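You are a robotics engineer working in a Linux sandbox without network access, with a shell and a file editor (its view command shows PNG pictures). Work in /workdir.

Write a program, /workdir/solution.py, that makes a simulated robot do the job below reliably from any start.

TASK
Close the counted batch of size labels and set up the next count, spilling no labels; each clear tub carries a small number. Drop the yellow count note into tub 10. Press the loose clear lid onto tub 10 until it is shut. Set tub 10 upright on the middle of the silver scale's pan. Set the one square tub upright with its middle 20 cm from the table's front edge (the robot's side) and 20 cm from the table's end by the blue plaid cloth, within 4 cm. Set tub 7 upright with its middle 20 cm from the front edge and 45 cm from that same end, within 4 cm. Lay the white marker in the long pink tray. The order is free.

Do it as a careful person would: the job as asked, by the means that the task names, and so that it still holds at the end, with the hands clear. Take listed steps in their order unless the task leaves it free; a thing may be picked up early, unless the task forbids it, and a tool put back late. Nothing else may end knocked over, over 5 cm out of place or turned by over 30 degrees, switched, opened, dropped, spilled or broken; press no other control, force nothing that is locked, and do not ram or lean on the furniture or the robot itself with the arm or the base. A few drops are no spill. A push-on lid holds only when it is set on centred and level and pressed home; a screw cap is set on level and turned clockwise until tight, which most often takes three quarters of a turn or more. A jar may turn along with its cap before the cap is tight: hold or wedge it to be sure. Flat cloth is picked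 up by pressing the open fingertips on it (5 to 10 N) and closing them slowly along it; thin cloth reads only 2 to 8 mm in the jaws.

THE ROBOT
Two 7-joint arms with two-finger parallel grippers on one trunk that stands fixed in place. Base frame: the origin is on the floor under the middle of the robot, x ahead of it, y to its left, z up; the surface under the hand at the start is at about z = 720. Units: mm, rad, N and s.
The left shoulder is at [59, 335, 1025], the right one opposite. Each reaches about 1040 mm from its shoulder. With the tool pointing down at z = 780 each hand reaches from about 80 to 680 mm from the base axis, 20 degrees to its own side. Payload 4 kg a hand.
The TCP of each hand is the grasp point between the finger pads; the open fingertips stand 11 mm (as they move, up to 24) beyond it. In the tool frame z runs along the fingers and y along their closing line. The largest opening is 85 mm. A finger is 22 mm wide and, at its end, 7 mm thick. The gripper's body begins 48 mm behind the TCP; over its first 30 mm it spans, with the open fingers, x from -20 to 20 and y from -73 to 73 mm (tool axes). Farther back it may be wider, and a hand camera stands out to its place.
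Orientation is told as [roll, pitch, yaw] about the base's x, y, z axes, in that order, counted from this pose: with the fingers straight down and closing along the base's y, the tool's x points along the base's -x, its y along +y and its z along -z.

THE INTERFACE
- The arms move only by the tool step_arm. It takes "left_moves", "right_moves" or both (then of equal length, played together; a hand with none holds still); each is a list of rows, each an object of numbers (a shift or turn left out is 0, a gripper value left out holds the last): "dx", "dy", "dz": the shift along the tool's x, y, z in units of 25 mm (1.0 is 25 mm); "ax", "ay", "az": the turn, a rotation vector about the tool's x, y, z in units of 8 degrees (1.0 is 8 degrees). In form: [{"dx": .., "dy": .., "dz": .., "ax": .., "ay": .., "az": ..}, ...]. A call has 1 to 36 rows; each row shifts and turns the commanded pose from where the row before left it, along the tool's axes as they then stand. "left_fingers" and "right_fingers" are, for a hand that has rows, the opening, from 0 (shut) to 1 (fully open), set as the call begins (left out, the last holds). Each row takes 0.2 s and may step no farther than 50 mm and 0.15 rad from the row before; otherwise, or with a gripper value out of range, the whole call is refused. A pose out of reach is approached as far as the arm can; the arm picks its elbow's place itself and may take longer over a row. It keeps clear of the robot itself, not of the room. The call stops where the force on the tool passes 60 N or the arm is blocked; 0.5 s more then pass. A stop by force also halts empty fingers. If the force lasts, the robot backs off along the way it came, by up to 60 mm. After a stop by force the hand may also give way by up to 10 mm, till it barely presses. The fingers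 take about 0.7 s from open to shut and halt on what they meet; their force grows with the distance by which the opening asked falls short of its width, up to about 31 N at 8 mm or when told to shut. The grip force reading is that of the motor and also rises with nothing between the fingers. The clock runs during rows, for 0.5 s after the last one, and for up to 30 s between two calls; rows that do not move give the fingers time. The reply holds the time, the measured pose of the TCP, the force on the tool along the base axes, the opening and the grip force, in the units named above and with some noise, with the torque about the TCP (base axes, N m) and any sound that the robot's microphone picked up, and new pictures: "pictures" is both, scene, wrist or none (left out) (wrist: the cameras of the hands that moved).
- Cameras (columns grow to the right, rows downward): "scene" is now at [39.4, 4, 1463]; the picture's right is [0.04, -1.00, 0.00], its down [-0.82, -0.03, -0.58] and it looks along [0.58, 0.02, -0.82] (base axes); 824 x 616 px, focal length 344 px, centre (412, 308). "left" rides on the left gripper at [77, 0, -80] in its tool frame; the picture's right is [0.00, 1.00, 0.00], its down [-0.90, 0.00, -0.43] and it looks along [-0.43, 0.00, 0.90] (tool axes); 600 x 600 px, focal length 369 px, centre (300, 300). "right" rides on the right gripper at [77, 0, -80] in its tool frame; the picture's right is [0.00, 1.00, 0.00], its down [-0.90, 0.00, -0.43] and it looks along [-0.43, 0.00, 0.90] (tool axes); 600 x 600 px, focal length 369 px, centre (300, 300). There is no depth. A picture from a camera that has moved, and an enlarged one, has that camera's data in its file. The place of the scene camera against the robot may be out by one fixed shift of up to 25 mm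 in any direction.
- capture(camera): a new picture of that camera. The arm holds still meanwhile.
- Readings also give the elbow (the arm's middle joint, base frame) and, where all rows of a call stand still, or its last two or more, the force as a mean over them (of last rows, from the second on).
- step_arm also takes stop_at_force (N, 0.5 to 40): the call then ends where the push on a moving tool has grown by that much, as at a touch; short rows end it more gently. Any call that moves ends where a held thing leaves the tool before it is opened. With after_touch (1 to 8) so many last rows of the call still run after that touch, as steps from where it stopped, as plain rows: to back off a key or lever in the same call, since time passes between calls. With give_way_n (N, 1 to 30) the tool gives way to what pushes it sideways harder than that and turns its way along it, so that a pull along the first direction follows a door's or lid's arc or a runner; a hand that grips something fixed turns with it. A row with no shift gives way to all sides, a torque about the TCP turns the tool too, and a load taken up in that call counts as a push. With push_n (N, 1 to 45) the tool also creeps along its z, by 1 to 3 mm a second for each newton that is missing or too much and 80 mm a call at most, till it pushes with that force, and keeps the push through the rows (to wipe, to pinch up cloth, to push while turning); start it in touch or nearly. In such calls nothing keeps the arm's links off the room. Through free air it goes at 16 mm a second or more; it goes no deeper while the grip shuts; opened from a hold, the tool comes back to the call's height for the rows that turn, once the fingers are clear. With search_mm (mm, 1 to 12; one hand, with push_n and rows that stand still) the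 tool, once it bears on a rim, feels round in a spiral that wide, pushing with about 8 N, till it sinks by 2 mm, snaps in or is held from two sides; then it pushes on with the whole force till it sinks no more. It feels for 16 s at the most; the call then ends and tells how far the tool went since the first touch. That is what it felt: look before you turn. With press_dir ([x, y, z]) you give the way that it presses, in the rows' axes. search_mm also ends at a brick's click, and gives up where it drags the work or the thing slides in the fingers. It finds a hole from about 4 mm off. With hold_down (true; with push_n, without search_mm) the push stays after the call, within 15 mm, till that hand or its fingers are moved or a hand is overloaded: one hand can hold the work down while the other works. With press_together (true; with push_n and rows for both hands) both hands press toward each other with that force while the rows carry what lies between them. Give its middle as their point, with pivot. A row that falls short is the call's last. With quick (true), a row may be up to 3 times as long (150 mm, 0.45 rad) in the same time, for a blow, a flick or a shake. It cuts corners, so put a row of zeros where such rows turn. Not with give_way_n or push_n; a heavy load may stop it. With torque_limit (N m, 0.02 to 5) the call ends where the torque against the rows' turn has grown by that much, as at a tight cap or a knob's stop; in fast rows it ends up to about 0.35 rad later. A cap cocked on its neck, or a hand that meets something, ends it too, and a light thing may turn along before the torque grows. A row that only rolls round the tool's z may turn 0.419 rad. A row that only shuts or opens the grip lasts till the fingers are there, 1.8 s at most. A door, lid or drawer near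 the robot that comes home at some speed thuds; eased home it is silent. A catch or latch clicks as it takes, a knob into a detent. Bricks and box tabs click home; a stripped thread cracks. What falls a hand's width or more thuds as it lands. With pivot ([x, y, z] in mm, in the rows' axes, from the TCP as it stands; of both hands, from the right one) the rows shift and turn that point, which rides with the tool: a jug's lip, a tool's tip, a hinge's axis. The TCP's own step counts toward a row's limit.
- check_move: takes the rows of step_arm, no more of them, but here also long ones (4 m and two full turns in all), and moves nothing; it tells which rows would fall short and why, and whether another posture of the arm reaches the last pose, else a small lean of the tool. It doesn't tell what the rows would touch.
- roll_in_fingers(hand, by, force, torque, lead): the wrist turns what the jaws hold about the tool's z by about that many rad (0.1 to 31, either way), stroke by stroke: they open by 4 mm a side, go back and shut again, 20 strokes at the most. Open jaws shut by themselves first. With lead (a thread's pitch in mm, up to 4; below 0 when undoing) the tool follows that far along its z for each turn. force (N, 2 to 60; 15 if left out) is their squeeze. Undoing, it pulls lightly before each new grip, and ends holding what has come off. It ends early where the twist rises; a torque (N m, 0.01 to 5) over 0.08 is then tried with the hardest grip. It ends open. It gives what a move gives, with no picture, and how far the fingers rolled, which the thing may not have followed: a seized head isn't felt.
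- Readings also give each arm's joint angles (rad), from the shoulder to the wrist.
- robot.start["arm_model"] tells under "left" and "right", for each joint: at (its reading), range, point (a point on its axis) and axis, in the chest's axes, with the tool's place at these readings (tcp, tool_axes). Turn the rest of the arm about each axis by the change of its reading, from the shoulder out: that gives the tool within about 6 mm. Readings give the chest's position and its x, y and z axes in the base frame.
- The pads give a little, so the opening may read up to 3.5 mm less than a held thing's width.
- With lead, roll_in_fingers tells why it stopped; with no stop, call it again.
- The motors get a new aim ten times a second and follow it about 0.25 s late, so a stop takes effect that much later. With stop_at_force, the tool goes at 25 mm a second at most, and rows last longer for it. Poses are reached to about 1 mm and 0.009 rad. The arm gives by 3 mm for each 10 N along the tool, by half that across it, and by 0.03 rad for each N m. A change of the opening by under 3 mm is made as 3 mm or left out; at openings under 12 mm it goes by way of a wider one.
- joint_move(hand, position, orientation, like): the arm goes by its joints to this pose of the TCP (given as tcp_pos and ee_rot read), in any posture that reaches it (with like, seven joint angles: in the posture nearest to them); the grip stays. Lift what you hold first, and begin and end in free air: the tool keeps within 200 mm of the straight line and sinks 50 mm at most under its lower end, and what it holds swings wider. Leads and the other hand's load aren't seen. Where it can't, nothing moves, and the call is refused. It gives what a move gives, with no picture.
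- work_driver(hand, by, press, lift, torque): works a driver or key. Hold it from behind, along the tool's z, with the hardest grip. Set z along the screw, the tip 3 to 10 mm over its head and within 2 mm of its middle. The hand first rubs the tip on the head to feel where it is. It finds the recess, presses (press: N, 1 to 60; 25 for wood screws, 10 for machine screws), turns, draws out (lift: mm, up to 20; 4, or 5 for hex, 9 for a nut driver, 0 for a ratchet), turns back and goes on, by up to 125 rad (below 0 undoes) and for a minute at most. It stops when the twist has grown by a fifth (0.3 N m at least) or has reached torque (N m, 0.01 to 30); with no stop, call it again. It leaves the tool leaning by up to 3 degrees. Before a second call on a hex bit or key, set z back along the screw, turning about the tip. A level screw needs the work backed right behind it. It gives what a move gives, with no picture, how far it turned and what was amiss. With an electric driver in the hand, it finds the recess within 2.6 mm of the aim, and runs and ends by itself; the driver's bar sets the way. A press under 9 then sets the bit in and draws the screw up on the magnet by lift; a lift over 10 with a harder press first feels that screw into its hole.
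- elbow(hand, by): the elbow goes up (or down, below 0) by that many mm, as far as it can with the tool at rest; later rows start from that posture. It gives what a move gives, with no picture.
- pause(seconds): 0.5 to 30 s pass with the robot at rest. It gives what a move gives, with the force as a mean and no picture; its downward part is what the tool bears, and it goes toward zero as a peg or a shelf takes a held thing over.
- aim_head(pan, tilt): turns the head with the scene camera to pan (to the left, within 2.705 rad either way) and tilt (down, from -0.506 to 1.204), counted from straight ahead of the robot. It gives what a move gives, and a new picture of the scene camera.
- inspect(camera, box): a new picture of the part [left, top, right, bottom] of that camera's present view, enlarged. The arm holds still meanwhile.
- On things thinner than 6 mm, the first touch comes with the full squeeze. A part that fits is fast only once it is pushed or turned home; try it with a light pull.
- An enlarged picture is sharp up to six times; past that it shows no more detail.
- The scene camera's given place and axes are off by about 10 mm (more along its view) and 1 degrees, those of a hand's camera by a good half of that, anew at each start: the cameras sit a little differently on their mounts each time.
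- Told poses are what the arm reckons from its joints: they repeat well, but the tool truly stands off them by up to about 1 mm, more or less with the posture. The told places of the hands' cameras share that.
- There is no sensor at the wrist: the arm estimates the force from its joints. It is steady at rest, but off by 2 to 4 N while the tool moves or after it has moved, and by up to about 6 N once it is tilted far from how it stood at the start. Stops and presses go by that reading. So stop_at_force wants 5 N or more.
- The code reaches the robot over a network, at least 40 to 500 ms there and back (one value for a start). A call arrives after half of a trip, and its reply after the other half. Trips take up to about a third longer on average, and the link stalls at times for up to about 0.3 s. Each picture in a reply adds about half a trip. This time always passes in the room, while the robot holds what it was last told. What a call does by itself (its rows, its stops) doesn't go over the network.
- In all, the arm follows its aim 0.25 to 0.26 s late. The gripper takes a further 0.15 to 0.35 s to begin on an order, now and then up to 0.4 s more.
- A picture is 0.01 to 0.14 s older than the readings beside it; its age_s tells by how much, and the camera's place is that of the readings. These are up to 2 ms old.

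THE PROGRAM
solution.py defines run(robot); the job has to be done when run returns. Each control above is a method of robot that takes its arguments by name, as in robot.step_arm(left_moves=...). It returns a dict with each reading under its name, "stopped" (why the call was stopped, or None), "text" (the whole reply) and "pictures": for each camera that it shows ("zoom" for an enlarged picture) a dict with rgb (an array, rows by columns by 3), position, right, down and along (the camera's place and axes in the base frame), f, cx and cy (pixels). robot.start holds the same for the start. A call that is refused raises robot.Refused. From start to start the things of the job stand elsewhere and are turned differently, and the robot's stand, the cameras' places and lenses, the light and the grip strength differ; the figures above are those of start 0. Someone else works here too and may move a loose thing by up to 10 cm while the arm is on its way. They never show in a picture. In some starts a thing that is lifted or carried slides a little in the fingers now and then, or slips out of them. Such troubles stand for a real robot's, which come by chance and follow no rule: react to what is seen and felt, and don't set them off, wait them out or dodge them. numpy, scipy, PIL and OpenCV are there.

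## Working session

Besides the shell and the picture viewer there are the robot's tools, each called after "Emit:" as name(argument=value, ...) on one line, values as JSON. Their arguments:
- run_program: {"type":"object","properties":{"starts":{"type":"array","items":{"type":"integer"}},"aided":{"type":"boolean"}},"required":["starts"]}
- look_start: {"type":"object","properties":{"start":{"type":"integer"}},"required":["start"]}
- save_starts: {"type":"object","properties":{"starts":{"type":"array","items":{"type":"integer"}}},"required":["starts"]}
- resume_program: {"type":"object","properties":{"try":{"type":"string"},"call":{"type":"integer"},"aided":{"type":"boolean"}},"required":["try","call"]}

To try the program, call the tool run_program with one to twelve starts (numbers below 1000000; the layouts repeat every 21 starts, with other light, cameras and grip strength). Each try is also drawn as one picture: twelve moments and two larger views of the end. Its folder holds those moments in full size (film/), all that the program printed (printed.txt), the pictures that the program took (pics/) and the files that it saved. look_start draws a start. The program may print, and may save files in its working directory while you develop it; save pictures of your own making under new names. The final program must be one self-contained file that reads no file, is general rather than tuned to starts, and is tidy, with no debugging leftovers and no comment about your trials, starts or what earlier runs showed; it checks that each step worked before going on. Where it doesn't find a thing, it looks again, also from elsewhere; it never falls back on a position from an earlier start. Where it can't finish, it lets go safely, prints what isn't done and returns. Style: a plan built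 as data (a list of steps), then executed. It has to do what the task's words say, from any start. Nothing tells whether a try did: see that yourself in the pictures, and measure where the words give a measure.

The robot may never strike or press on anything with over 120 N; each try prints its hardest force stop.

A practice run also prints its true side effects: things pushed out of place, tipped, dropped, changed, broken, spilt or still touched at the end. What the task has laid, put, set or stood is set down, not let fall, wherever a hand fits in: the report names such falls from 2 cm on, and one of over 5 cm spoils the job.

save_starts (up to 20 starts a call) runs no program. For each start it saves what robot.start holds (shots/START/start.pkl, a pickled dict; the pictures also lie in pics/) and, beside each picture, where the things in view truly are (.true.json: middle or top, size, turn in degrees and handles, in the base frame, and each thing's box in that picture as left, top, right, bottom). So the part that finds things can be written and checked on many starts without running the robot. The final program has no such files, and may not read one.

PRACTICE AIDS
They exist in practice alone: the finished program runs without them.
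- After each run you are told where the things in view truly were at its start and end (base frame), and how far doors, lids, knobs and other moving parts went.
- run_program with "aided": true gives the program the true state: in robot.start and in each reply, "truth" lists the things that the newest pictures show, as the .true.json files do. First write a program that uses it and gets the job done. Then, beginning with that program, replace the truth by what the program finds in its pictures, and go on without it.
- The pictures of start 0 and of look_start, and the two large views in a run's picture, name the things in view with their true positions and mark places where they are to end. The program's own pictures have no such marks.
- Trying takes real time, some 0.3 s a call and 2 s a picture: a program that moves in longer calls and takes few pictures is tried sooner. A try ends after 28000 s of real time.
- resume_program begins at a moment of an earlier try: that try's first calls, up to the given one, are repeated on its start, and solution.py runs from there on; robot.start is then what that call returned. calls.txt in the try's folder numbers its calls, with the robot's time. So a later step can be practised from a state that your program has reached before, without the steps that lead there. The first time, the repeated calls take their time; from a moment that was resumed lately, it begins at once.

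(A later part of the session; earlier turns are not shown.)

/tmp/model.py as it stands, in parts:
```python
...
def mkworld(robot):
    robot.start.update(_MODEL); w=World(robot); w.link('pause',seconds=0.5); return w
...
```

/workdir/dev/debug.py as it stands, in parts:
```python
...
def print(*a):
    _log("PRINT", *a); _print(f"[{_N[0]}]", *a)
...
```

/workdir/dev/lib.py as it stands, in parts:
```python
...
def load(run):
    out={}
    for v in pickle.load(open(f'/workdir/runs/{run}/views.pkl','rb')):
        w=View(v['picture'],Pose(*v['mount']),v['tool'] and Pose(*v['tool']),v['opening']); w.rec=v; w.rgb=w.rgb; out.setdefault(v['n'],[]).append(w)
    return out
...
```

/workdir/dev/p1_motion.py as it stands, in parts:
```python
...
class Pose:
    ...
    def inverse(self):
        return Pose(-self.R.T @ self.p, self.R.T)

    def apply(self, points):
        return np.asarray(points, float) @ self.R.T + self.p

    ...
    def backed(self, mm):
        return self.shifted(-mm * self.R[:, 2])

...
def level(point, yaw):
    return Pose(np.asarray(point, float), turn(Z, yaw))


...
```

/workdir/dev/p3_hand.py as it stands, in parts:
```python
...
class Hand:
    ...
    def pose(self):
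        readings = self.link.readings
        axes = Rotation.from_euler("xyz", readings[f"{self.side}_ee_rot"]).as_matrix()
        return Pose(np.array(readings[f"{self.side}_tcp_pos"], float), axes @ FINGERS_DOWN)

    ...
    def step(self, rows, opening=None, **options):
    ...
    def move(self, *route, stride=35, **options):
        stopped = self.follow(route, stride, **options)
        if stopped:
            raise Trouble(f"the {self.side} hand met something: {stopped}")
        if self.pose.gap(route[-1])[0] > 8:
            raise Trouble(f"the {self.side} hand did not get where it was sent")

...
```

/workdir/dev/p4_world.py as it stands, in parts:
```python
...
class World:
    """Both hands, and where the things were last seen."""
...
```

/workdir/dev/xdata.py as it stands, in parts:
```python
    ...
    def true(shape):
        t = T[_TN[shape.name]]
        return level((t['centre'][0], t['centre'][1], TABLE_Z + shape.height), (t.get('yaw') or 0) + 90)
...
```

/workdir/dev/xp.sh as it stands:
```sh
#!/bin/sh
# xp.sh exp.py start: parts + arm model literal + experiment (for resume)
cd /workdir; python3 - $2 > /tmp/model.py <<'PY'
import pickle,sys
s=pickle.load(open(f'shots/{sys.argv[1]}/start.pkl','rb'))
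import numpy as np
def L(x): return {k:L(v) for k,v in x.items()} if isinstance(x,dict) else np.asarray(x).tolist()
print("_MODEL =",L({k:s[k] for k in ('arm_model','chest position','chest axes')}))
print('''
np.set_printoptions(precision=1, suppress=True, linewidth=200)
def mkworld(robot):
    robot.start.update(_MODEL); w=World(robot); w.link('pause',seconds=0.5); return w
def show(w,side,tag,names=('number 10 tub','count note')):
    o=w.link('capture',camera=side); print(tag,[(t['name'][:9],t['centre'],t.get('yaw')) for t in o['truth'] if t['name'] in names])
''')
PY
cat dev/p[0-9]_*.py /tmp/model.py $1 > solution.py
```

```bash
cd /workdir && dev/lg.sh 037_start2022 60 90; cat dev/show.py; ls runs/037_start2019 runs/037_start2019/film; cat runs/037_start2019/calls.txt | sed -n 70,90p
```

```text
[60] l 3 [369.9 515 899.7] [0 15 160] w 85.2 
[61] joint l 0 [432.7 558.9 899.9] [62 0 -180] w 85.2 
[62] l 1 f0.35 [432.4 559.2 900.3] [62 0 180] w 29.5 
[63] l 1 [432.9 558.7 881.5] [62 0 180] w 29.5 
[64] l 4 [432.5 558.7 751.9] [62 0 180] w 29.5 
[65] l 4 s8 [431.9 523.4 733.3] [62 0 -180] w 29.5 F [-2.1, 3.0, -2.5] 
[66] l 1 f0.0 [431.9 523.6 733.5] [62 0 -180] w 1.2 
[67] l 1 [431.9 523.7 733.5] [62 0 -180] w 1.2 
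[68] l 2 [432.7 524.2 749.2] [62 0 180] w 1.2 
[69] l 6 [432.7 422.7 793.8] [62 0 -180] w 1.2 
[70] l 10 [432.8 361.5 850.3] [0 0 -180] w 1.2 
[71] l 13 [473 52.8 875.4] [0 0 113] w 1.2 
[72] fit tub 10 [473.9 52.9 776.5] yaw 23.1 s 1.00 v 0.87 
[73] l 8 [494.9 62.2 841.5] [39 0 113] w 1.2 
[74] l 6 s8 [495.6 62.3 786.7] [39 0 113] w 1.2 F [-1.6, 3.5, -0.9] 
[75] l 1 f0.21 [495.7 62.5 786.8] [39 0 113] w 18.4 
[76] l 1 [495.6 62.4 786.7] [39 0 113] w 18.4 
[77] l 4 [513.7 69.5 810.6] [39 0 113] w 18.4 
[78] l 4 [548.4 84.2 899.8] [39 0 113] w 18.4 ['heard: thud']
[79] joint l 0 [446.9 99.4 909.1] [0 15 120] w 18.4 
[80] l 1 f1.0 [447.2 99.4 909] [0 15 120] w 85.2 
[81] fit tub 10 [358.2 -66.1 776.5] yaw -0.7 s 0.31 v 0.50 
[82] joint l 0 [465.2 62.2 957.2] [3 -5 -99] w 85.2 
[83] fit tub 10 [506.8 -70.3 776.5] yaw -0.2 s 0.62 v 0.92 
[84] l 4 [515.3 -60.8 956.9] [-3 -5 -81] w 85.2 
[85] fit tub 10 [512.3 -104.4 776.5] yaw -0.2 s 0.62 v 1.00 
[86] joint l 0 [399.9 519.4 1039.8] [0 0 90] w 85.2 
[87] joint r 0 [521.2 -113.3 957] [3 -5 81] w 85.2 
[88] fit tub 10 [512.2 -140.8 776.5] yaw -0.1 s 0.62 v 1.00 
[89] joint r 0 [399.7 -519.7 1039.9] [0 0 -90] w 85.2 
[90] l 4 [420.5 383.2 1022.7] [0 15 100] w 85.2 
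# show.py run:call ... -> my/a.png with the best fit of each thing
exec(open('/workdir/dev/lib.py').read())
SH={s.name:s for s in THINGS+(SHUT_TUB,)}
ims=[]; size=500; cols=3
for a in sys.argv[1:]:
    if a.startswith('s='): size=int(a[2:]); continue
    if a.startswith('c='): cols=int(a[2:]); continue
    run,ns=a.split(':'); R=recs(run)
    for n in ns.split(','):
        r=next(r for r in R if r['n']==int(n)); v=mk(r); im=v.rgb.astype('u1').copy()
        for name in {f[0] for f in r['fits']}&set(SH):
            f=max((f for f in r['fits'] if f[0]==name),key=lambda f:f[3][0]); im=draw(v,SH[name],Pose(f[1],f[2]),im)
        cv2.putText(im,n,(5,590),0,1,(255,255,0),2); ims.append(im)
save(ims,cols,'a',size)
runs/037_start2019:
calls.txt
film
film.png
log.txt
pics
printed.txt
solution.py
views.pkl

runs/037_start2019/film:
00_0s.png
01_35s.png
02_51s.png
03_102s.png
04_135s.png
05_172s.png
06_203s.png
07_258s.png
08_328s.png
09_416s.png
10_496s.png
11_603s.png
70 168.3 s step_arm
71 171.8 s step_arm
72 171.8 s capture
73 174.2 s step_arm
74 177.0 s step_arm
75 178.2 s step_arm
76 179.0 s step_arm
77 180.2 s step_arm
78 181.6 s step_arm
79 184.7 s joint_move
80 186.3 s step_arm
81 186.4 s capture
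82 189.3 s joint_move
83 190.3 s step_arm
84 190.4 s capture
85 191.7 s step_arm
86 194.6 s joint_move
87 194.7 s capture
88 197.0 s joint_move
89 197.1 s capture
90 199.6 s joint_move
```

```bash
cd /workdir && cat dev/p2*.py
```

```text
# ---------------------------------------------------------------- pictures

def pale(r, g, b):
    return np.log(np.minimum(np.minimum(r, g), b) + 15)


def pale_without_glare(r, g, b):
    return np.where(np.minimum(np.minimum(r, g), b) > 235, np.nan, pale(r, g, b))


def bright(r, g, b):
    return np.log((r + g + b) / 3 + 10)


def yellow(r, g, b):
    return 2.0 * (np.minimum(r, g) - b) / (np.maximum(r, g) + 15)


def pink(r, g, b):
    return np.clip(5 * np.minimum(b - g, r - b) / (r + 25), 0, 0.7)


def green(r, g, b):
    return (g - r) / (g + r + 20)


def grey(r, g, b):
    return (np.minimum(np.minimum(r, g), b) + 3) / (np.maximum(np.maximum(r, g), b) + 3)


def wooden(r, g, b):
    return np.maximum(r - g, 12) / 60


def gripper_parts(opening):
    """Corner points, in the tool frame, of convex parts that enclose the fingers."""
    half = opening / 2
    tip = math.sqrt(57.5 ** 2 - (half - 5.5) ** 2) - 33
    finger = [(11, half, tip), (11, half + 8, tip), (11, half, tip - 38), (11, half + 17, tip - 38)]
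    links = [(18, half, tip - 38), (18, half + 28, tip - 38), (20, 0, -55), (20, 70, -55)]
    return [np.array([(sx * x, sy * y, z) for x, y, z in part for sx in (-1, 1)])
            for part in (finger, links) for sy in (-1, 1)]


class View:
    """A picture with its camera's place, corrected by the mount, and the fingers left out."""

    def __init__(self, picture, mount=None, tool=None, opening=OPEN):
        self.rgb = picture["rgb"].astype(np.float32)
        self.focal = picture["f"]
        self.centre = np.array([picture["cx"], picture["cy"]]) - 0.5
        axes = np.array([picture["right"], picture["down"], picture["along"]], float).T
        self.camera = Pose(np.array(picture["position"], float), axes)
        if mount is not None:
            self.camera = self.camera @ mount
        self.hidden = np.zeros(self.rgb.shape[:2], np.uint8)
        for part in gripper_parts(opening) if tool is not None else ():
            hull = cv2.convexHull(self.pixels(tool.apply(part)).astype(np.int32))
            cv2.fillConvexPoly(self.hidden, hull, 1)
        self.hidden = cv2.dilate(self.hidden, np.ones((9, 9), np.uint8))
        self.cues = {}

    def pixels(self, points):
        local = self.camera.inverse().apply(points)
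        return self.centre + self.focal * local[..., :2] / np.maximum(local[..., 2:], 1.0)

    def rays(self, pixels):
        """Unit directions in the camera's frame."""
        rays = np.c_[(pixels - self.centre) / self.focal, np.ones(len(pixels))]
        return rays / np.linalg.norm(rays, axis=1, keepdims=True)

    def sample(self, cue, points):
        """The cue at a table of points; NaN where they are not in sight."""
        if cue not in self.cues:
            self.cues[cue] = np.where(self.hidden, np.nan, cue(*cv2.split(self.rgb)))
        pixels = np.clip(self.pixels(points), -9, 9999).astype(np.float32)
        return cv2.remap(self.cues[cue].astype(np.float32), pixels, None, cv2.INTER_LINEAR,
                         borderValue=float("nan"))

    def grain(self, points):
        """Millimetres to a pixel at these points."""
        return np.linalg.norm(points - self.camera.p, axis=-1) / self.focal


def grid(xs, ys, z=0.0):
    return np.stack(np.broadcast_arrays(xs[:, None], ys[None, :], z), axis=-1)


def patch(views, cue, pose, xs, ys):
    """The median of a cue over a patch of a thing; NaN if it is not in sight."""
    points = pose.apply(grid(np.linspace(*xs, 9), np.linspace(*ys, 7)))
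    values = np.concatenate([view.sample(cue, points).ravel() for view in views])
    values = values[np.isfinite(values)]
    return float(np.median(values)) if len(values) > 10 else math.nan


def landmarks(view):
    """Small marks in the table's wood: their rough places, the rays to them, and their looks."""
    cell = 0.8
    table = grid(*(WORK_MIDDLE[k] + np.arange(-WORK_REACH[k], WORK_REACH[k], 10) for k in (0, 1)),
                 TABLE_Z)
    shown = table[(np.nan_to_num(view.sample(wooden, table)) > 0.4) & (view.grain(table) < 1.5)]
    marks = ()
    if len(shown) > 50:
        points = grid(*(np.arange(shown[:, k].min(), shown[:, k].max() + 10, cell) for k in (0, 1)),
                      TABLE_Z)
        wood = cv2.blur(np.nan_to_num(view.sample(wooden, points)), (5, 5)) > 0.4
        wood = cv2.erode(wood.astype(np.uint8), np.ones((15, 15), np.uint8))
        plan = np.nan_to_num(view.sample(bright, points), nan=4.5)
        plan = np.clip(128 + 300 * (plan - cv2.GaussianBlur(plan, (0, 0), 10)), 0, 255)
        sift = cv2.SIFT_create(3000, 3, 0.01, 12, 1.6, True)
        marks, looks = sift.detectAndCompute(plan.astype(np.uint8), wood)
    if not marks:
        return np.zeros((0, 3)), np.zeros((0, 3)), np.zeros((0, 128), np.float32)
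    places = points[0, 0] + cell * np.array([(mark.pt[1], mark.pt[0], 0) for mark in marks])
    return places, view.rays(view.pixels(places)), looks


def shared_marks(marks_a, marks_b):
    """The rays, from each of two views, to the marks that both show."""
    (places_a, rays_a, looks_a), (places_b, rays_b, looks_b) = marks_a, marks_b
    near = (cdist(places_a, places_b) < 70).astype(np.uint8)
    rivals = cv2.BFMatcher().knnMatch(looks_a, looks_b, k=2, mask=near) if near.any() else []
    best = [two[0] for two in rivals if len(two) == 2 and two[0].distance < 0.8 * two[1].distance]
    return rays_a[[pair.queryIdx for pair in best]], rays_b[[pair.trainIdx for pair in best]]


def crossing(camera_a, rays_a, camera_b, rays_b):
    """For pairs of rays: how far they pass each other, how high, and the sine of their angle."""
    a, b = rays_a @ camera_a.R.T, rays_b @ camera_b.R.T
    across, base = np.cross(a, b), camera_b.p - camera_a.p
    sine = np.linalg.norm(across, axis=1) + 1e-9
    along = np.sum(np.cross(base, b) * across, axis=1) / sine ** 2
    return across @ base / sine, camera_a.p[2] + along * a[:, 2] - TABLE_Z, sine


def find_mounts(views, owners):
    """How each hand camera (owner 0 or 1) sits against its told place, from marks that views share."""
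    marks = [landmarks(view) for view in views]
    pairs = []
    for a, b in combinations(range(len(views)), 2):
        rays_a, rays_b = shared_marks(marks[a], marks[b])
        miss, height, sine = crossing(views[a].camera, rays_a, views[b].camera, rays_b)
        likely = (abs(miss) < 35) & (abs(height - 20) * sine < 45) & (sine > 0.08)
        pairs.append((a, rays_a[likely], b, rays_b[likely]))

    def mounts(x):
        return [Pose(own[:3], cv2.Rodrigues(np.radians(own[3:]))[0]) for own in x.reshape(2, 6)]

    def errors(x):
        both = mounts(x)
        cameras = [view.camera @ both[owner] for view, owner in zip(views, owners)]
        met = [crossing(cameras[a], rays_a, cameras[b], rays_b) for a, rays_a, b, rays_b in pairs]
        return np.concatenate([miss for miss, _, _ in met] + [h * s for _, h, s in met])

    x, limit = np.zeros(12), np.array([30.0, 30.0, 35.0, 3.0, 3.0, 3.0] * 2)
    for scale in (6, 2, 0.7):
        x = least_squares(errors, x, loss="cauchy", f_scale=scale, bounds=(-limit, limit),
                          x_scale=limit).x
    agree = np.all(abs(errors(x).reshape(2, -1)) < 1.2, axis=0)
    seen_by = np.array([(owners[a], owners[b]) for a, rays, b, _ in pairs for _ in rays])
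    if min(np.sum(np.any(seen_by[agree] == owner, axis=1)) for owner in range(2)) < 40:
        raise Trouble("the hand cameras' pictures do not agree with each other")
    return mounts(x)


# ---------------------------------------------------------------- finding outlines

@dataclass(frozen=True)
class Shape:
    """A thing as its outline from above: a rounded rectangle, long along its own x."""
    name: str
    length: float
    width: float
    corner: float
    height: float           # of the outline over what the thing stands on
    cue: object             # what is higher inside the outline than outside
    band: float = 0.0       # the width of the rim, if only that shows
    number: str = ""
    sure: float = 0.68      # the share of the outline that has to show
    in_sight: float = 0.75  # the share of it that a close look has in sight, glare aside
    blur: float = 0.7       # how far off the outline its edge may show, besides a pixel
    beyond: tuple = (0.0, 2.0)      # how far the body stands past the outline's ends, and over it

    def outline(self):
        """Points along the outline and their outward normals."""
        points, normals = [], []
        for side in range(4):
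            out, along = heading(90 * side), heading(90 * side + 90)
            size = np.array([self.length, self.width])[[side % 2, 1 - side % 2]]
            deep, wide = size / 2 - self.corner
            count = max(2, min(20, round(wide / 2.5)))
            for part in (np.arange(count) + 0.5) / count * 2 - 1:
                points.append((deep + self.corner) * out + part * wide * along)
                normals.append(out)
            for angle in (22.5, 45, 67.5) if self.corner > 10 else ():
                normals.append(heading(90 * side + angle))
                points.append(deep * out + wide * along + self.corner * normals[-1])
        return np.array(points), np.array(normals)

    def distance(self, pose, points):
        """How far points lie outside the thing's body."""
        local = pose.inverse().apply(points)
        core = np.array([self.length / 2 + self.beyond[0], self.width / 2]) - self.corner
        beside = np.linalg.norm(np.maximum(abs(local[..., :2]) - core, 0), axis=-1) - self.corner
        return np.maximum(beside, local[..., 2] - self.beyond[1])

    def underside(self):
        body = replace(self, length=self.length + 2 * self.beyond[0])
        return body.outline()[0] - self.height * Z


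def contrast(shape, sample):
    """How strongly the outline shows, from 0 to 1; sample(mm) gives the cue that far outside it."""
    inside = sample(-(shape.band / 2 or 3.5))
    step = inside - sample(3.0)
    if shape.band:
        step = np.minimum(step, inside - sample(-shape.band - 2.0) + 0.1)
    return np.tanh(np.maximum(step, -0.05) / 0.4)


def search(shape, views, middle, reach, yaws=(-90, 90), count=4):
    """The likeliest level places of the outline within reach (x, y) of the middle."""
    cell, bins = 2.0, 24
    points, normals = shape.outline()
    radius = np.linalg.norm(points, axis=1).max()
    border = int(radius / cell) + 2
    inner = (np.broadcast_to(reach, 2) / cell).astype(int)
    places = grid(*(middle[k] + cell * np.arange(-inner[k] - border, inner[k] + border + 1)
                    for k in range(2)), middle[2])
    shows = np.zeros((bins,) + places.shape[:2], np.float32)
    weights = np.zeros_like(shows)
    for view in views:
        plan = view.sample(shape.cue, places)
        weight = (view.grain(places) ** -3).astype(np.float32)
        for k in range(bins):
            out = heading(k * 360 / bins) / cell
            value = contrast(shape, lambda mm: cv2.warpAffine(
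                plan, np.array([[1, 0, -mm * out[1]], [0, 1, -mm * out[0]]]), plan.shape[::-1]))
            shows[k] += weight * np.nan_to_num(value)
            weights[k] += weight * np.isfinite(value)
    shows = np.where(weights > 0, shows / (weights + 1e-9), np.float32(0.15))
    best = np.full(2 * inner + 1, -1.0, np.float32)
    best_yaw = np.zeros_like(best)
    for yaw in np.arange(*yaws, min(8.0, math.degrees(4.0 / radius))):
        total = np.zeros_like(best)
        corners = np.rint(points @ turn(Z, yaw).T / cell).astype(int) + border
        for (i, j, _), normal in zip(corners, normals):
            k = round((bearing(normal) + yaw) * bins / 360) % bins
            total += shows[k, i:i + best.shape[0], j:j + best.shape[1]]
        best_yaw[total > best] = yaw
        best = np.maximum(best, total)
    found = []
    for _ in range(count):
        i, j = np.unravel_index(best.argmax(), best.shape)
        if best[i, j] > 0:
            found.append(level(places[i + border, j + border], best_yaw[i, j]))
        best[max(i - 12, 0):i + 13, max(j - 12, 0):j + 13] = 0
    return found


FLAT, LOOSE = [0, 1, 5], [0, 1, 2, 3, 4, 5]     # the shifts and turns that a fit may change


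def edge_offsets(shape, view, pose, slack):
    """For each point of the outline: how far outside it the edge shows, and how clearly."""
    points, normals = shape.outline()
    span = max(1, round(view.grain(pose.p) / 0.2))
    offsets = 0.2 * np.arange(-round(slack / 0.2) - 2 * span, round(slack / 0.2) + 2 * span + 1)
    across = points[:, None] + offsets[:, None] * normals[:, None]
    profile = np.mean([view.sample(shape.cue, pose.apply(across + mm * np.cross(Z, normals)[:, None]))
                       for mm in (-1.5, 0, 1.5)], axis=0)
    profile = cv2.blur(np.nan_to_num(profile), (span | 1, 1)) + 0 * profile.sum(axis=1, keepdims=True)
    steps = (profile[:, :-2 * span] - profile[:, 2 * span:])[:, span:-span]
    offsets = offsets[2 * span:-2 * span]
    picks = np.nan_to_num(steps * (1 - 0.3 * (offsets / slack) ** 2)).argmax(axis=1)
    return offsets[picks], steps[np.arange(len(picks)), picks]


def fit(shape, views, pose, free=FLAT, slacks=(4.0, 2.5, 1.6, 1.6)):
    """The pose drawn onto the edges in the pictures."""
    points, normals = shape.outline()
    for slack in slacks:
        rows, offsets, weights = [], [], []
        for view in views:
            offset, step = edge_offsets(shape, view, pose, slack)
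            ray = points - pose.inverse().apply(view.camera.p)
            sense = normals - np.outer(np.sum(normals * ray, axis=1) / ray[:, 2], Z)
            rows.append(np.c_[sense, np.cross(points, sense) / 100][:, free])
            offsets.append(offset)
            weights.append(np.clip(np.nan_to_num(step) / 0.25, 0, 1) / view.grain(pose.p) ** 2)
        rows, offsets, weights = (np.concatenate(part) for part in (rows, offsets, weights))
        change, trust = np.zeros(6), weights
        for _ in range(8):
            normal = (rows.T * trust) @ rows + 0.05 * np.eye(len(free))
            change[free] = np.linalg.solve(normal, (rows.T * trust) @ offsets)
            trust = weights / (1 + ((rows @ change[free] - offsets) / (0.3 * slack)) ** 2) ** 2
        pose = pose @ Pose(change[:3], cv2.Rodrigues(change[3:] / 100)[0])
    return pose


def support(shape, views, pose):
    """The share of the outline in sight that has its edge in place, and the share in sight."""
    hits, weights = [], []
    for view in views:
        offset, step = edge_offsets(shape, view, pose, shape.blur + 2.3)
        grain = view.grain(pose.p)
        hits.append((abs(offset) < shape.blur + grain) & (np.nan_to_num(step) > 0.07))
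        weights.append(np.isfinite(step) / grain ** 3)
    hits, weights = np.array(hits), np.array(weights)
    seen = weights.sum(axis=0) > 0
    if not seen.any():
        return 0.0, 0.0
    shares = (hits * weights).sum(axis=0)[seen] / weights.sum(axis=0)[seen]
    return float(shares.mean()), float(seen.mean())


NOTE = Shape("the note", 46, 45.5, 0, 1, yellow, sure=0.55, blur=1.2)
LID = Shape("the lid", 161.5, 109.7, 22, 4, pale, band=10)
TUB_10 = Shape("tub 10", 158.6, 106.8, 20.5, 56.5, pale, band=4.5, number="10")
TUB_7 = Shape("tub 7", 158.4, 105.3, 20.5, 42.4, pale, band=4.5, number="7")
SQUARE_TUB = Shape("the square tub", 158.7, 158.7, 20.5, 71.2, pale, band=4.5, sure=0.64, blur=1.3)
SHUT_TUB = replace(LID, name="tub 10 with its lid", height=58, cue=pale_without_glare, sure=0.5,
                   in_sight=0.5)
SCALE = Shape("the scale", 219.5, 169, 20, 17.5, grey, sure=0.6, blur=2.0)
TRAY = Shape("the tray", 420, 43, 7, 7.5, pink, beyond=(0, 3.5))
MARKER = Shape("the marker", 107, 14.4, 0, 7, pale, beyond=(30, 7))
LID_ON_TUB = 59.0           # the height of the loose lid's outline over the table
MARKER_IN_TRAY = 11.0
NOTE_YELLOW = 0.9
HALF_TURN = level((0, 0, 0), 180)


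class TableCorner(Shape):
    """The front edge and one end of the table; x runs back along the end, width along the front."""

    def outline(self):
        front = [(0, part * self.width, 0) for part in np.linspace(0.04, 1, 40)]
        end = [(part * self.length, 0, 0) for part in np.linspace(0.04, 1, 40)]
        return np.array(front + end), np.array([-X] * 40 + [-np.sign(self.width) * Y] * 40)


def cloth_side(views):
    """+1 if the blue cloth lies to the robot's left, -1 if to its right."""
    votes = 0
    for view in views:
        r, g, b = cv2.split(cv2.blur(view.rgb, (9, 9)))
        rows, columns = np.nonzero((b > 1.3 * r + 3) & (b > g) & (view.hidden == 0))
        rays = view.rays(np.c_[columns, rows]) @ view.camera.R.T
        votes += np.sign(view.camera.p[1] + 400 * rays[:, 1]).sum()
    return 1 if votes >= 0 else -1


def has_wide_rim(views, pose):
    """Whether an even band runs inside the outline, as on the lid and not on an open tub."""
    points, normals = LID.outline()
    across = pose.apply(points[:, None] - np.linspace(2, 9.5, 11)[:, None] * normals[:, None])
    spread = np.concatenate([np.ptp(view.sample(pale, across), axis=1) for view in views])
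    return np.sum(spread < 0.28) > np.sum(spread >= 0.28)


def has_whole_rim(shape, views, pose):
    """Whether the rim is pale all the way round, not pieced together from other things' rims."""
    points, normals = shape.outline()
    across = pose.apply(points[:, None] - np.array([0.5, 2, 3.5])[:, None] * normals[:, None])
    balance = 0.0
    for view in views:
        rim = view.sample(pale, across).max(axis=1)
        rim = rim[np.isfinite(rim)]
        if len(rim):
            balance += np.sum((rim > np.percentile(rim, 75) - 0.35) - 0.9) / view.grain(pose.p) ** 3
    return balance > 0


def vetted(shape, views, pose):
    """The pose with its x toward the thing's telling end; None if the thing's marks are not there."""
    ends = [pose, pose @ HALF_TURN]
    if shape is SCALE:
        display = [patch(views, green, end, (72, 100), (-25, 25)) for end in ends]
        return ends[int(display[1] > display[0])] if np.isfinite(display).all() else None
    if shape is MARKER:
        barrel = patch(views, pale, pose, (-25, 25), (-3, 3))
        caps = np.nan_to_num([barrel - patch(views, bright, end, (57, 70), (-3, 3)) for end in ends])
        return ends[caps.argmax()] if caps.max() > 0.9 else None
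    if shape is NOTE:
        return pose if patch(views, yellow, pose, (-15, 15), (-15, 15)) > NOTE_YELLOW else None
    if shape in (LID, SHUT_TUB):
        return pose if has_wide_rim(views, pose) else None
    if shape in (SQUARE_TUB, TUB_7):
        return pose if has_whole_rim(shape, views, pose) else None
    return pose


def sticker(shape, end):
    """The sticker's frame on the tub's end wall: x to the right and y down, seen from outside."""
    wall = turn(Y, 12) @ np.array([Y, -Z, -X]).T
    return end @ Pose(np.array([shape.length / 2 - 8, 0, -20]), wall)


def read_number(view, frame):
    """The number from 1 to 10 that shows on a sticker, or None."""
    cell = 0.4
    points = grid(np.arange(-18, 18, cell), np.arange(-16, 16, cell)).transpose(1, 0, 2)
    picture = view.sample(bright, frame.apply(points))
    picture = cv2.GaussianBlur(np.exp(np.nan_to_num(picture)), (0, 0), 0.7)
    scores = {}
    for number in map(str, range(1, 11)):
        ink = np.zeros((120, 200), np.uint8)
        cv2.putText(ink, number, (20, 100), cv2.FONT_HERSHEY_SIMPLEX, 3.5, 255, 15)
        left, top, width, height = cv2.boundingRect(ink)
        ink = ink[top:top + height, left:left + width]
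        scores[number] = -1.0
        for tall, narrow in product((7, 8, 9, 10, 11), (0.6, 0.75, 0.9)):
            size = round(tall * narrow * width / height / cell), round(tall / cell)
            paper = 255 - np.pad(cv2.resize(ink, size, interpolation=cv2.INTER_AREA), 4)
            paper = cv2.GaussianBlur(paper.astype(np.float32), (0, 0), 1.0)
            match = cv2.matchTemplate(picture, paper, cv2.TM_CCOEFF_NORMED)
            scores[number] = max(scores[number], float(match.max()))
    best = max(scores, key=scores.get)
    return best if scores[best] > 0.65 else None
```

```bash
cd /workdir && python3 dev/show.py 037_start2019:72,81,87 037_start2022:72,81 037_start2016:81 s=520 c=3 2>&1 | tail -3
```

```text
(no output)
```

View /workdir/my/a.png

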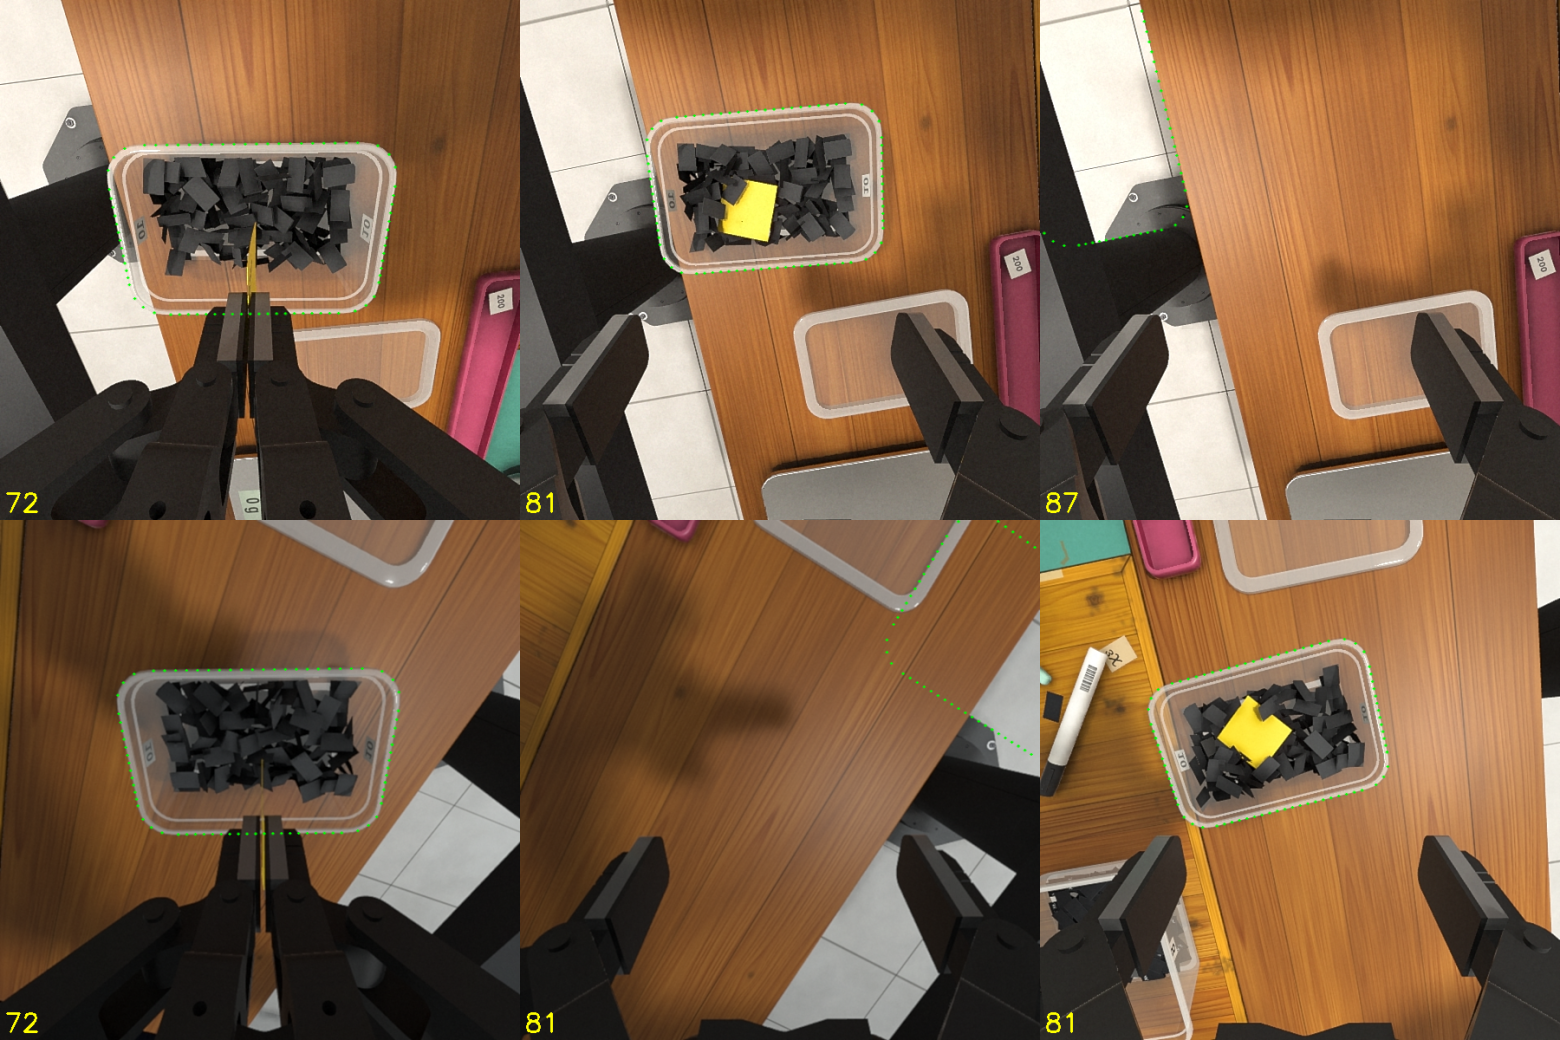

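```bash
cd /workdir && ls shots | head -50; cat > /tmp/x.py <<'EOF'
def truth_of(w,name):
    return next((t for t in w.link.readings['truth'] if t['name']==name),None)
def state(w,tag,cam='left'):
    o=w.link('capture',camera=cam); t=truth_of(w,'number 10 tub'); n=truth_of(w,'count note')
    if not t: print(tag,'no tub'); return
    tub=level((*t['centre'][:2],720),t['yaw']-90)
    c=tub.inverse().apply(n['own_corners']) if n else None
    print(tag,'t',w.link.readings['time_s'],'tub',t['centre'],t['yaw'],t.get('tilt'),'note',None if c is None else c.round(1).tolist())
def run(robot):
    w=mkworld(robot); h=w.hands[0]
    o=w.link('capture',camera='left')
    for t in o['truth']:
        if t['name'] in ('number 10 tub','count note') or 'label' in t['name']: print(t)
    print([t['name'] for t in o['truth']])
    state(w,'held')
    h.step([{}],18); state(w,'open')
    h.step([{}]); state(w,'open2')
    h.move(h.pose.backed(30),stride=10); state(w,'back')
    for k in range(12):
        w.link('pause',seconds=0.5); state(w,k)
EOF
dev/xp.sh /tmp/x.py 3; python3 -c "print(2019%21, 2022%21)"
```

```text
0
1
10
11
12
13
14
15
16
17
18
19
2
20
21
22
23
24
25
26
27
28
29
3
30
31
32
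33
34
35
36
37
38
39
4
5
6
7
8
9
3 6
```

Emit:
resume_program(try="037_start2019", call=74, aided=true)

```text
start 2019: the program ran to its end; ended at 197 s after 33 calls; force stops 0; side effects: none; picture: runs/038_start2019/film.png
truly, at the start (base frame, mm): count note middle [490.0, 310.0, 721.0], its own corners [[461.0, 323.0, 722.0], [476.0, 282.0, 722.0], [519.0, 297.0, 720.0], [504.0, 338.0, 720.0]], 100% lying open; number 10 tub middle [378.0, 97.0, 749.0], turned -96.0 degrees; kitchen scale pan top [438.0, -250.0, 738.0], turned -90.0 degrees; marker pen middle [684.0, 58.0, 727.0], turned -37.0 degrees; pen tray top [575.0, -185.0, 724.0], turned -90.0 degrees; number 7 tub middle [778.0, -34.0, 742.0], turned -101.0 degrees; square number 8 tub middle [700.0, 256.0, 756.0], turned -90.0 degrees; long pink tray middle [575.0, -185.0, 725.0], turned -90.0 degrees; tub lid middle [450.0, -70.0, 723.0], turned -90.0 degrees; kitchen scale middle [420.0, -250.0, 729.0], turned -90.0 degrees; count slip middle [576.0, -3.0, 724.0], its own corners [[565.0, 5.0, 725.0], [570.0, -16.0, 725.0], [588.0, -12.0, 725.0], [583.0, 10.0, 725.0]], 100% lying open; tape tag middle [633.0, 10.0, 721.0], turned -72.0 degrees; filled mailing bag middle [670.0, -363.0, 765.0]; kitchen scale tare button middle [334.0, -305.0, 739.0], slid to -0.0 (shut 0.0, open 2.0); xxxl size label middle [648.0, 293.0, 727.0], its own corners [[653.0, 306.0, 725.0], [639.0, 304.0, 725.0], [642.0, 280.0, 727.0], [656.0, 282.0, 728.0]], 100% lying open; xxxl size label middle [655.0, 286.0, 730.0], its own corners [[659.0, 272.0, 731.0], [668.0, 282.0, 733.0], [652.0, 299.0, 728.0], [642.0, 289.0, 728.0]], 100% lying open
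truly, at the end (base frame, mm): count note middle [362.0, 103.0, 735.0], its own corners [[391.0, 92.0, 740.0], [353.0, 72.0, 730.0], [333.0, 113.0, 730.0], [371.0, 133.0, 741.0]], 100% lying open; number 10 tub middle [377.0, 97.0, 749.0], turned -96.0 degrees; kitchen scale pan top [438.0, -250.0, 738.0], turned -90.0 degrees; marker pen middle [684.0, 58.0, 727.0], turned -37.0 degrees; pen tray top [575.0, -185.0, 724.0], turned -90.0 degrees; number 7 tub middle [778.0, -34.0, 742.0], turned -101.0 degrees; square number 8 tub middle [700.0, 256.0, 756.0], turned -90.0 degrees; tub lid middle [450.0, -70.0, 723.0], turned -90.0 degrees; count slip middle [576.0, -3.0, 724.0], its own corners [[565.0, 5.0, 725.0], [570.0, -16.0, 725.0], [588.0, -12.0, 725.0], [583.0, 10.0, 725.0]], 100% lying open; tape tag middle [633.0, 10.0, 721.0], turned -72.0 degrees; xxxl size label middle [642.0, 232.0, 728.0], its own corners [[649.0, 244.0, 730.0], [636.0, 243.0, 725.0], [635.0, 220.0, 726.0], [648.0, 220.0, 733.0]], 100% lying open; xxxl size label middle [655.0, 286.0, 730.0], its own corners [[659.0, 272.0, 731.0], [668.0, 282.0, 733.0], [652.0, 299.0, 728.0], [642.0, 289.0, 728.0]], 100% lying open; long pink tray middle [575.0, -185.0, 725.0], turned -90.0 degrees; xxxl size label middle [705.0, 246.0, 730.0], its own corners [[697.0, 235.0, 729.0], [692.0, 248.0, 728.0], [714.0, 257.0, 731.0], [719.0, 244.0, 733.0]], 100% lying open; xxxl size label middle [708.0, 271.0, 730.0], its own corners [[702.0, 283.0, 730.0], [695.0, 272.0, 727.0], [715.0, 259.0, 731.0], [722.0, 271.0, 732.0]], 100% lying open; kitchen scale middle [420.0, -250.0, 729.0], turned -90.0 degrees
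truly, parts that move: kitchen scale tare button slides from 0 (shut) to 2 (open) mm: -0 at the start, -0 to -0 on the way, -0 at the end
0, 730.0]], 'top_z': 735.0, 'own_corners': [[712.0, 220.0, 735.0], [721.0, 209.0, 733.0], [702.0, 195.0, 730.0], [693.0, 206.0, 731.0]], 'lies_open': 1.0}
['count note', 'number 10 tub', 'kitchen scale pan', 'marker pen', 'pen tray', 'number 7 tub', 'square number 8 tub', 'tub lid', 'count slip', 'tape tag', 'xxxl size label', 'stray blank label', 'eraser', 'xxxl size label', 'marker cap', 'xxxl size label']
held t 178.1 tub [378.0, 97.0, 749.0] -96.0 0 note [[-15.3, 21.5, 56.0], [14.8, 21.7, 24.0], [15.6, -24.5, 24.0], [-14.6, -23.7, 56.0]]
open t 179.6 tub [378.0, 97.0, 749.0] -96.0 0 note [[-20.3, 1.9, 28.0], [12.3, 26.4, 11.0], [38.4, -11.1, 8.0], [6.7, -35.5, 25.0]]
open2 t 180.5 tub [378.0, 97.0, 749.0] -96.0 0 note [[-19.4, 3.0, 25.0], [13.3, 26.5, 10.0], [39.5, -11.9, 8.0], [5.6, -34.6, 24.0]]
back t 182.1 tub [378.0, 97.0, 749.0] -96.0 0 note [[-19.6, 5.0, 25.0], [16.3, 26.8, 10.0], [39.5, -11.9, 8.0], [3.6, -33.8, 24.0]]
0 t 183.3 tub [378.0, 97.0, 749.0] -96.0 0 note [[-18.6, 5.1, 24.0], [17.3, 27.0, 11.0], [40.6, -12.8, 8.0], [4.5, -33.7, 22.0]]
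1 t 184.6 tub [378.0, 97.0, 749.0] -96.0 0 note [[-18.6, 5.1, 24.0], [17.3, 27.0, 11.0], [40.6, -12.8, 8.0], [4.5, -33.7, 22.0]]
2 t 185.8 tub [378.0, 97.0, 749.0] -96.0 0 note [[-18.6, 5.1, 24.0], [17.3, 27.0, 11.0], [40.6, -12.8, 8.0], [4.7, -34.7, 21.0]]
3 t 187.1 tub [378.0, 97.0, 749.0] -96.0 0 note [[-17.6, 5.2, 24.0], [17.3, 27.0, 11.0], [40.6, -12.8, 8.0], [4.7, -34.7, 21.0]]
4 t 188.3 tub [378.0, 97.0, 749.0] -96.0 0 note [[-17.4, 3.2, 23.0], [18.3, 27.1, 11.0], [42.6, -12.6, 7.0], [6.7, -35.5, 19.0]]
5 t 189.6 tub [378.0, 97.0, 749.0] -96.0 0 note [[-16.3, 2.3, 22.0], [19.2, 28.2, 12.0], [44.3, -10.4, 7.0], [9.7, -35.2, 18.0]]
6 t 190.8 tub [378.0, 97.0, 749.0] -96.0 0 note [[-15.3, 2.4, 21.0], [19.3, 27.2, 12.0], [45.3, -10.3, 9.0], [10.7, -35.1, 18.0]]
7 t 192.1 tub [377.0, 97.0, 749.0] -96.0 0 note [[-14.6, 4.5, 21.0], [21.3, 27.4, 10.0], [46.4, -11.2, 9.0], [10.6, -34.1, 21.0]]
8 t 193.3 tub [377.0, 97.0, 749.0] -96.0 0 note [[-14.6, 4.5, 21.0], [21.3, 27.4, 10.0], [45.5, -12.3, 9.0], [9.6, -34.2, 21.0]]
9 t 194.6 tub [377.0, 97.0, 749.0] -96.0 0 note [[-14.3, 2.5, 20.0], [20.4, 26.3, 10.0], [45.4, -11.3, 9.0], [10.7, -35.1, 21.0]]
10 t 195.8 tub [377.0, 97.0, 749.0] -96.0 0 note [[-14.4, 3.5, 20.0], [21.3, 27.4, 10.0], [45.4, -11.3, 10.0], [9.7, -35.2, 21.0]]
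11 t 197.1 tub [377.0, 97.0, 749.0] -96.0 0 note [[-14.4, 3.5, 20.0], [21.3, 27.4, 10.0], [45.4, -11.3, 10.0], [9.7, -35.2, 21.0]]
```

```bash
cd /workdir && head -c 2500 runs/038_start2019/printed.txt; echo; python3 - <<'EOF'
import json,glob
f=sorted(glob.glob('/workdir/shots/3/pics/*scene*.true.json'))
print(f)
for t in json.load(open(f[0])) if isinstance(json.load(open(f[0])),list) else json.load(open(f[0]))['things']:
    print(t.get('name'),t.get('centre'),t.get('size'))
EOF
```

```text
{'name': 'count note', 'centre': [378.0, 98.0, 759.0], 'corners': [[395.0, 119.0, 776.0], [365.0, 123.0, 744.0], [361.0, 77.0, 744.0], [391.0, 74.0, 776.0]], 'top_z': 776.0, 'own_corners': [[391.0, 74.0, 776.0], [361.0, 77.0, 744.0], [365.0, 123.0, 744.0], [395.0, 119.0, 776.0]], 'lies_open': 0.78}
{'name': 'number 10 tub', 'centre': [378.0, 97.0, 749.0], 'size': [107.0, 159.0, 58.0], 'yaw': -96.0, 'tilt': 0, 'foot_top_z': [720.0, 778.0]}
{'name': 'xxxl size label', 'centre': [642.0, 232.0, 728.0], 'corners': [[648.0, 220.0, 733.0], [649.0, 244.0, 730.0], [636.0, 243.0, 725.0], [635.0, 220.0, 726.0]], 'top_z': 733.0, 'own_corners': [[649.0, 244.0, 730.0], [636.0, 243.0, 725.0], [635.0, 220.0, 726.0], [648.0, 220.0, 733.0]], 'lies_open': 1.0}
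{'name': 'stray blank label', 'centre': [702.0, 42.0, 721.0], 'corners': [[714.0, 50.0, 721.0], [701.0, 56.0, 721.0], [690.0, 35.0, 721.0], [702.0, 28.0, 721.0]], 'top_z': 721.0, 'own_corners': [[690.0, 35.0, 721.0], [702.0, 28.0, 721.0], [714.0, 50.0, 721.0], [701.0, 56.0, 721.0]], 'lies_open': 1.0}
{'name': 'xxxl size label', 'centre': [655.0, 286.0, 730.0], 'corners': [[668.0, 282.0, 733.0], [652.0, 299.0, 728.0], [642.0, 289.0, 728.0], [659.0, 272.0, 731.0]], 'top_z': 733.0, 'own_corners': [[659.0, 272.0, 731.0], [668.0, 282.0, 733.0], [652.0, 299.0, 728.0], [642.0, 289.0, 728.0]], 'lies_open': 1.0}
{'name': 'xxxl size label', 'centre': [707.0, 207.0, 732.0], 'corners': [[721.0, 209.0, 733.0], [712.0, 220.0, 735.0], [693.0, 206.0, 731.0], [702.0, 195.0, 730.0]], 'top_z': 735.0, 'own_corners': [[712.0, 220.0, 735.0], [721.0, 209.0, 733.0], [702.0, 195.0, 730.0], [693.0, 206.0, 731.0]], 'lies_open': 1.0}
['count note', 'number 10 tub', 'kitchen scale pan', 'marker pen', 'pen tray', 'number 7 tub', 'square number 8 tub', 'tub lid', 'count slip', 'tape tag', 'xxxl size label', 'stray blank label', 'eraser', 'xxxl size label', 'marker cap', 'xxxl size label']
held t 178.1 tub [378.0, 97.0, 749.0] -96.0 0 note [[-15.3, 21.5, 56.0], [14.8, 21.7, 24.0], [15.6, -24.5, 24.0], [-14.6, -23.7, 56.0]]
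open t 179.6 tub [378.0, 97.0, 749.0] -96.0 0 note [[-20.3, 1.9, 28.0], [12.3, 26.4, 11.0], [38.4, -11.1, 8.0], [6.7, -35.5, 25.0]]
open2 t 180.5 tub [378.0, 97.0, 749.0] -96.0 0 note [[-19.4, 3.0, 25.0], [13.3, 26.5, 10.0], [39.5, -11.9, 8.0], [5.6, -34.6, 24.0]]
back t 182.1 tub [378.0, 97.0, 749.0] -96.0 0 note [[-19.6, 5.0, 25.0], [16.3, 26.8, 10.0], [39.5, -11.9, 8.0], [3.6, -33.8, 24.0]]
0 t 183.3 tub [378.0, 97.0, 749.0] -96
['/workdir/shots/3/pics/000_scene.true.json']
count note [490.0, 310.0, 721.0] None
number 10 tub [378.0, 97.0, 749.0] [107.0, 159.0, 58.0]
kitchen scale pan None [146.0, 140.0]
marker pen [684.0, 58.0, 727.0] [14.0, 14.0, 129.0]
pen tray None [412.0, 35.0]
number 7 tub [778.0, -34.0, 742.0] [105.0, 158.0, 44.0]
square number 8 tub [700.0, 256.0, 756.0] [159.0, 159.0, 72.0]
tub lid [450.0, -70.0, 723.0] [109.0, 161.0, 6.0]
kitchen scale [420.0, -250.0, 729.0] [170.0, 220.0, 18.0]
long pink tray [575.0, -185.0, 725.0] [420.0, 43.0, 11.0]
kitchen scale tare button [334.0, -305.0, 739.0] None
xxxl size label [648.0, 293.0, 727.0] None
xxxl size label [655.0, 286.0, 730.0] None
xxxl size label [650.0, 264.0, 729.0] None
xxxl size label [664.0, 306.0, 728.0] None
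xxxl size label [657.0, 258.0, 731.0] None
```

```bash
cd /workdir && cat > dev/xlib.py <<'EOF'
def truth_of(w,name):
    return next((t for t in w.link.readings['truth'] if t['name']==name),None)
def tubpose(w):
    t=truth_of(w,'number 10 tub'); return level((*t['centre'][:2],776.5),t['yaw']-90)
def state(w,tag,cam='left',quiet=False):
    o=w.link('capture',camera=cam); t=truth_of(w,'number 10 tub'); n=truth_of(w,'count note')
    if not t: print(tag,'no tub'); return
    tub=level((*t['centre'][:2],720),t['yaw']-90)
    c=tub.inverse().apply(n['own_corners']) if n else None
    s=f"{tag} t{w.link.readings['time_s']:.0f} tub {t['centre'][0]:.0f},{t['centre'][1]:.0f},{t['yaw']:.0f} "+('-' if c is None else ' '.join('%d,%d,%d'%tuple(np.round(p)) for p in c))
    print(s); return c
EOF
cat dev/xlib.py > /tmp/x.py; cat >> /tmp/x.py <<'EOF'
def run(robot):
    robot.start.update(_MODEL); w=World(robot)
    for k in range(8): state(w,k,'scene' if k else 'left')
EOF
dev/xp.sh /tmp/x.py 6
```

```text
(no output)
```

Emit:
resume_program(try="037_start2022", call=75, aided=true)

```text
start 2022: the program ran to its end; ended at 166 s after 8 calls; force stops 0; side effects: none; picture: runs/039_start2022/film.png
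truly, at the start (base frame, mm): count note middle [540.0, 260.0, 721.0], its own corners [[511.0, 273.0, 722.0], [526.0, 232.0, 722.0], [569.0, 247.0, 720.0], [554.0, 288.0, 720.0]], 100% lying open; number 10 tub middle [474.0, 54.0, 749.0], turned -67.0 degrees; kitchen scale pan top [488.0, -300.0, 738.0], turned -90.0 degrees; marker pen middle [734.0, 8.0, 727.0], turned -37.0 degrees; pen tray top [625.0, -235.0, 724.0], turned -90.0 degrees; number 7 tub middle [828.0, -84.0, 742.0], turned -101.0 degrees; square number 8 tub middle [750.0, 206.0, 756.0], turned -90.0 degrees; kitchen scale middle [470.0, -300.0, 729.0], turned -90.0 degrees; tub lid middle [500.0, -120.0, 723.0], turned -90.0 degrees; kitchen scale tare button middle [384.0, -355.0, 739.0], slid to -0.0 (shut 0.0, open 2.0); long pink tray middle [625.0, -235.0, 725.0], turned -90.0 degrees; count slip middle [626.0, -53.0, 724.0], its own corners [[615.0, -45.0, 725.0], [620.0, -66.0, 725.0], [638.0, -62.0, 725.0], [633.0, -40.0, 725.0]], 100% lying open; filled mailing bag middle [720.0, -413.0, 765.0]; xxxl size label middle [697.0, 243.0, 727.0], its own corners [[703.0, 256.0, 725.0], [689.0, 254.0, 725.0], [692.0, 230.0, 727.0], [706.0, 232.0, 728.0]], 100% lying open; xxxl size label middle [700.0, 214.0, 729.0], its own corners [[709.0, 224.0, 730.0], [695.0, 227.0, 729.0], [691.0, 203.0, 728.0], [704.0, 201.0, 730.0]], 100% lying open; xxxl size label middle [705.0, 236.0, 730.0], its own corners [[709.0, 222.0, 731.0], [718.0, 232.0, 733.0], [702.0, 249.0, 728.0], [692.0, 239.0, 728.0]], 100% lying open
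truly, at the end (base frame, mm): count note middle [467.0, 50.0, 739.0], its own corners [[468.0, 81.0, 743.0], [436.0, 53.0, 732.0], [466.0, 18.0, 736.0], [498.0, 46.0, 747.0]], 100% lying open; number 10 tub middle [470.0, 54.0, 749.0], turned -67.0 degrees; kitchen scale pan top [488.0, -300.0, 738.0], turned -90.0 degrees; marker pen middle [734.0, 8.0, 727.0], turned -37.0 degrees; pen tray top [625.0, -235.0, 724.0], turned -90.0 degrees; number 7 tub middle [828.0, -84.0, 742.0], turned -101.0 degrees; square number 8 tub middle [750.0, 206.0, 756.0], turned -90.0 degrees; count slip middle [626.0, -53.0, 724.0], its own corners [[615.0, -45.0, 725.0], [620.0, -66.0, 725.0], [638.0, -62.0, 725.0], [633.0, -40.0, 725.0]], 100% lying open; tub lid middle [500.0, -120.0, 723.0], turned -90.0 degrees; tape tag middle [683.0, -40.0, 721.0], turned -72.0 degrees; long pink tray middle [625.0, -235.0, 725.0], turned -90.0 degrees; kitchen scale tare button middle [384.0, -355.0, 739.0], slid to -0.0 (shut 0.0, open 2.0); clear plastic bag middle [854.0, 48.0, 752.0]; kitchen scale middle [470.0, -300.0, 729.0], turned -90.0 degrees; number 6 tub middle [879.0, 204.0, 753.0], turned -90.0 degrees; filled mailing bag middle [720.0, -413.0, 765.0]
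truly, parts that move: kitchen scale tare button slides from 0 (shut) to 2 (open) mm: -0 at the start, -0 to -0 on the way, -0 at the end
0 t165 tub 471,55,-67 -9,-26,23 31,-12,12 18,32,16 -23,18,28
1 t165 tub 471,55,-67 -9,-26,24 32,-12,12 18,32,16 -22,18,29
2 t165 tub 471,55,-67 -9,-26,23 31,-12,12 17,32,16 -23,18,27
3 t165 tub 471,55,-67 -9,-26,23 32,-11,12 18,32,17 -22,18,28
4 t165 tub 471,55,-67 -9,-26,23 32,-11,12 18,32,16 -23,17,28
5 t165 tub 471,55,-67 -8,-26,24 32,-11,12 18,32,16 -22,18,29
6 t165 tub 471,55,-67 -7,-25,24 32,-11,11 18,32,16 -22,18,29
7 t165 tub 471,54,-67 -8,-26,24 32,-12,12 18,32,16 -22,17,28
```

```bash
cd /workdir && cat dev/xlib.py > /tmp/x.py; cat >> /tmp/x.py <<'EOF'
def run(robot):
    robot.start.update(_MODEL); w=World(robot)
    for k in range(22): state(w,k,'scene')
EOF
dev/xp.sh /tmp/x.py 6
```

```text
(no output)
```

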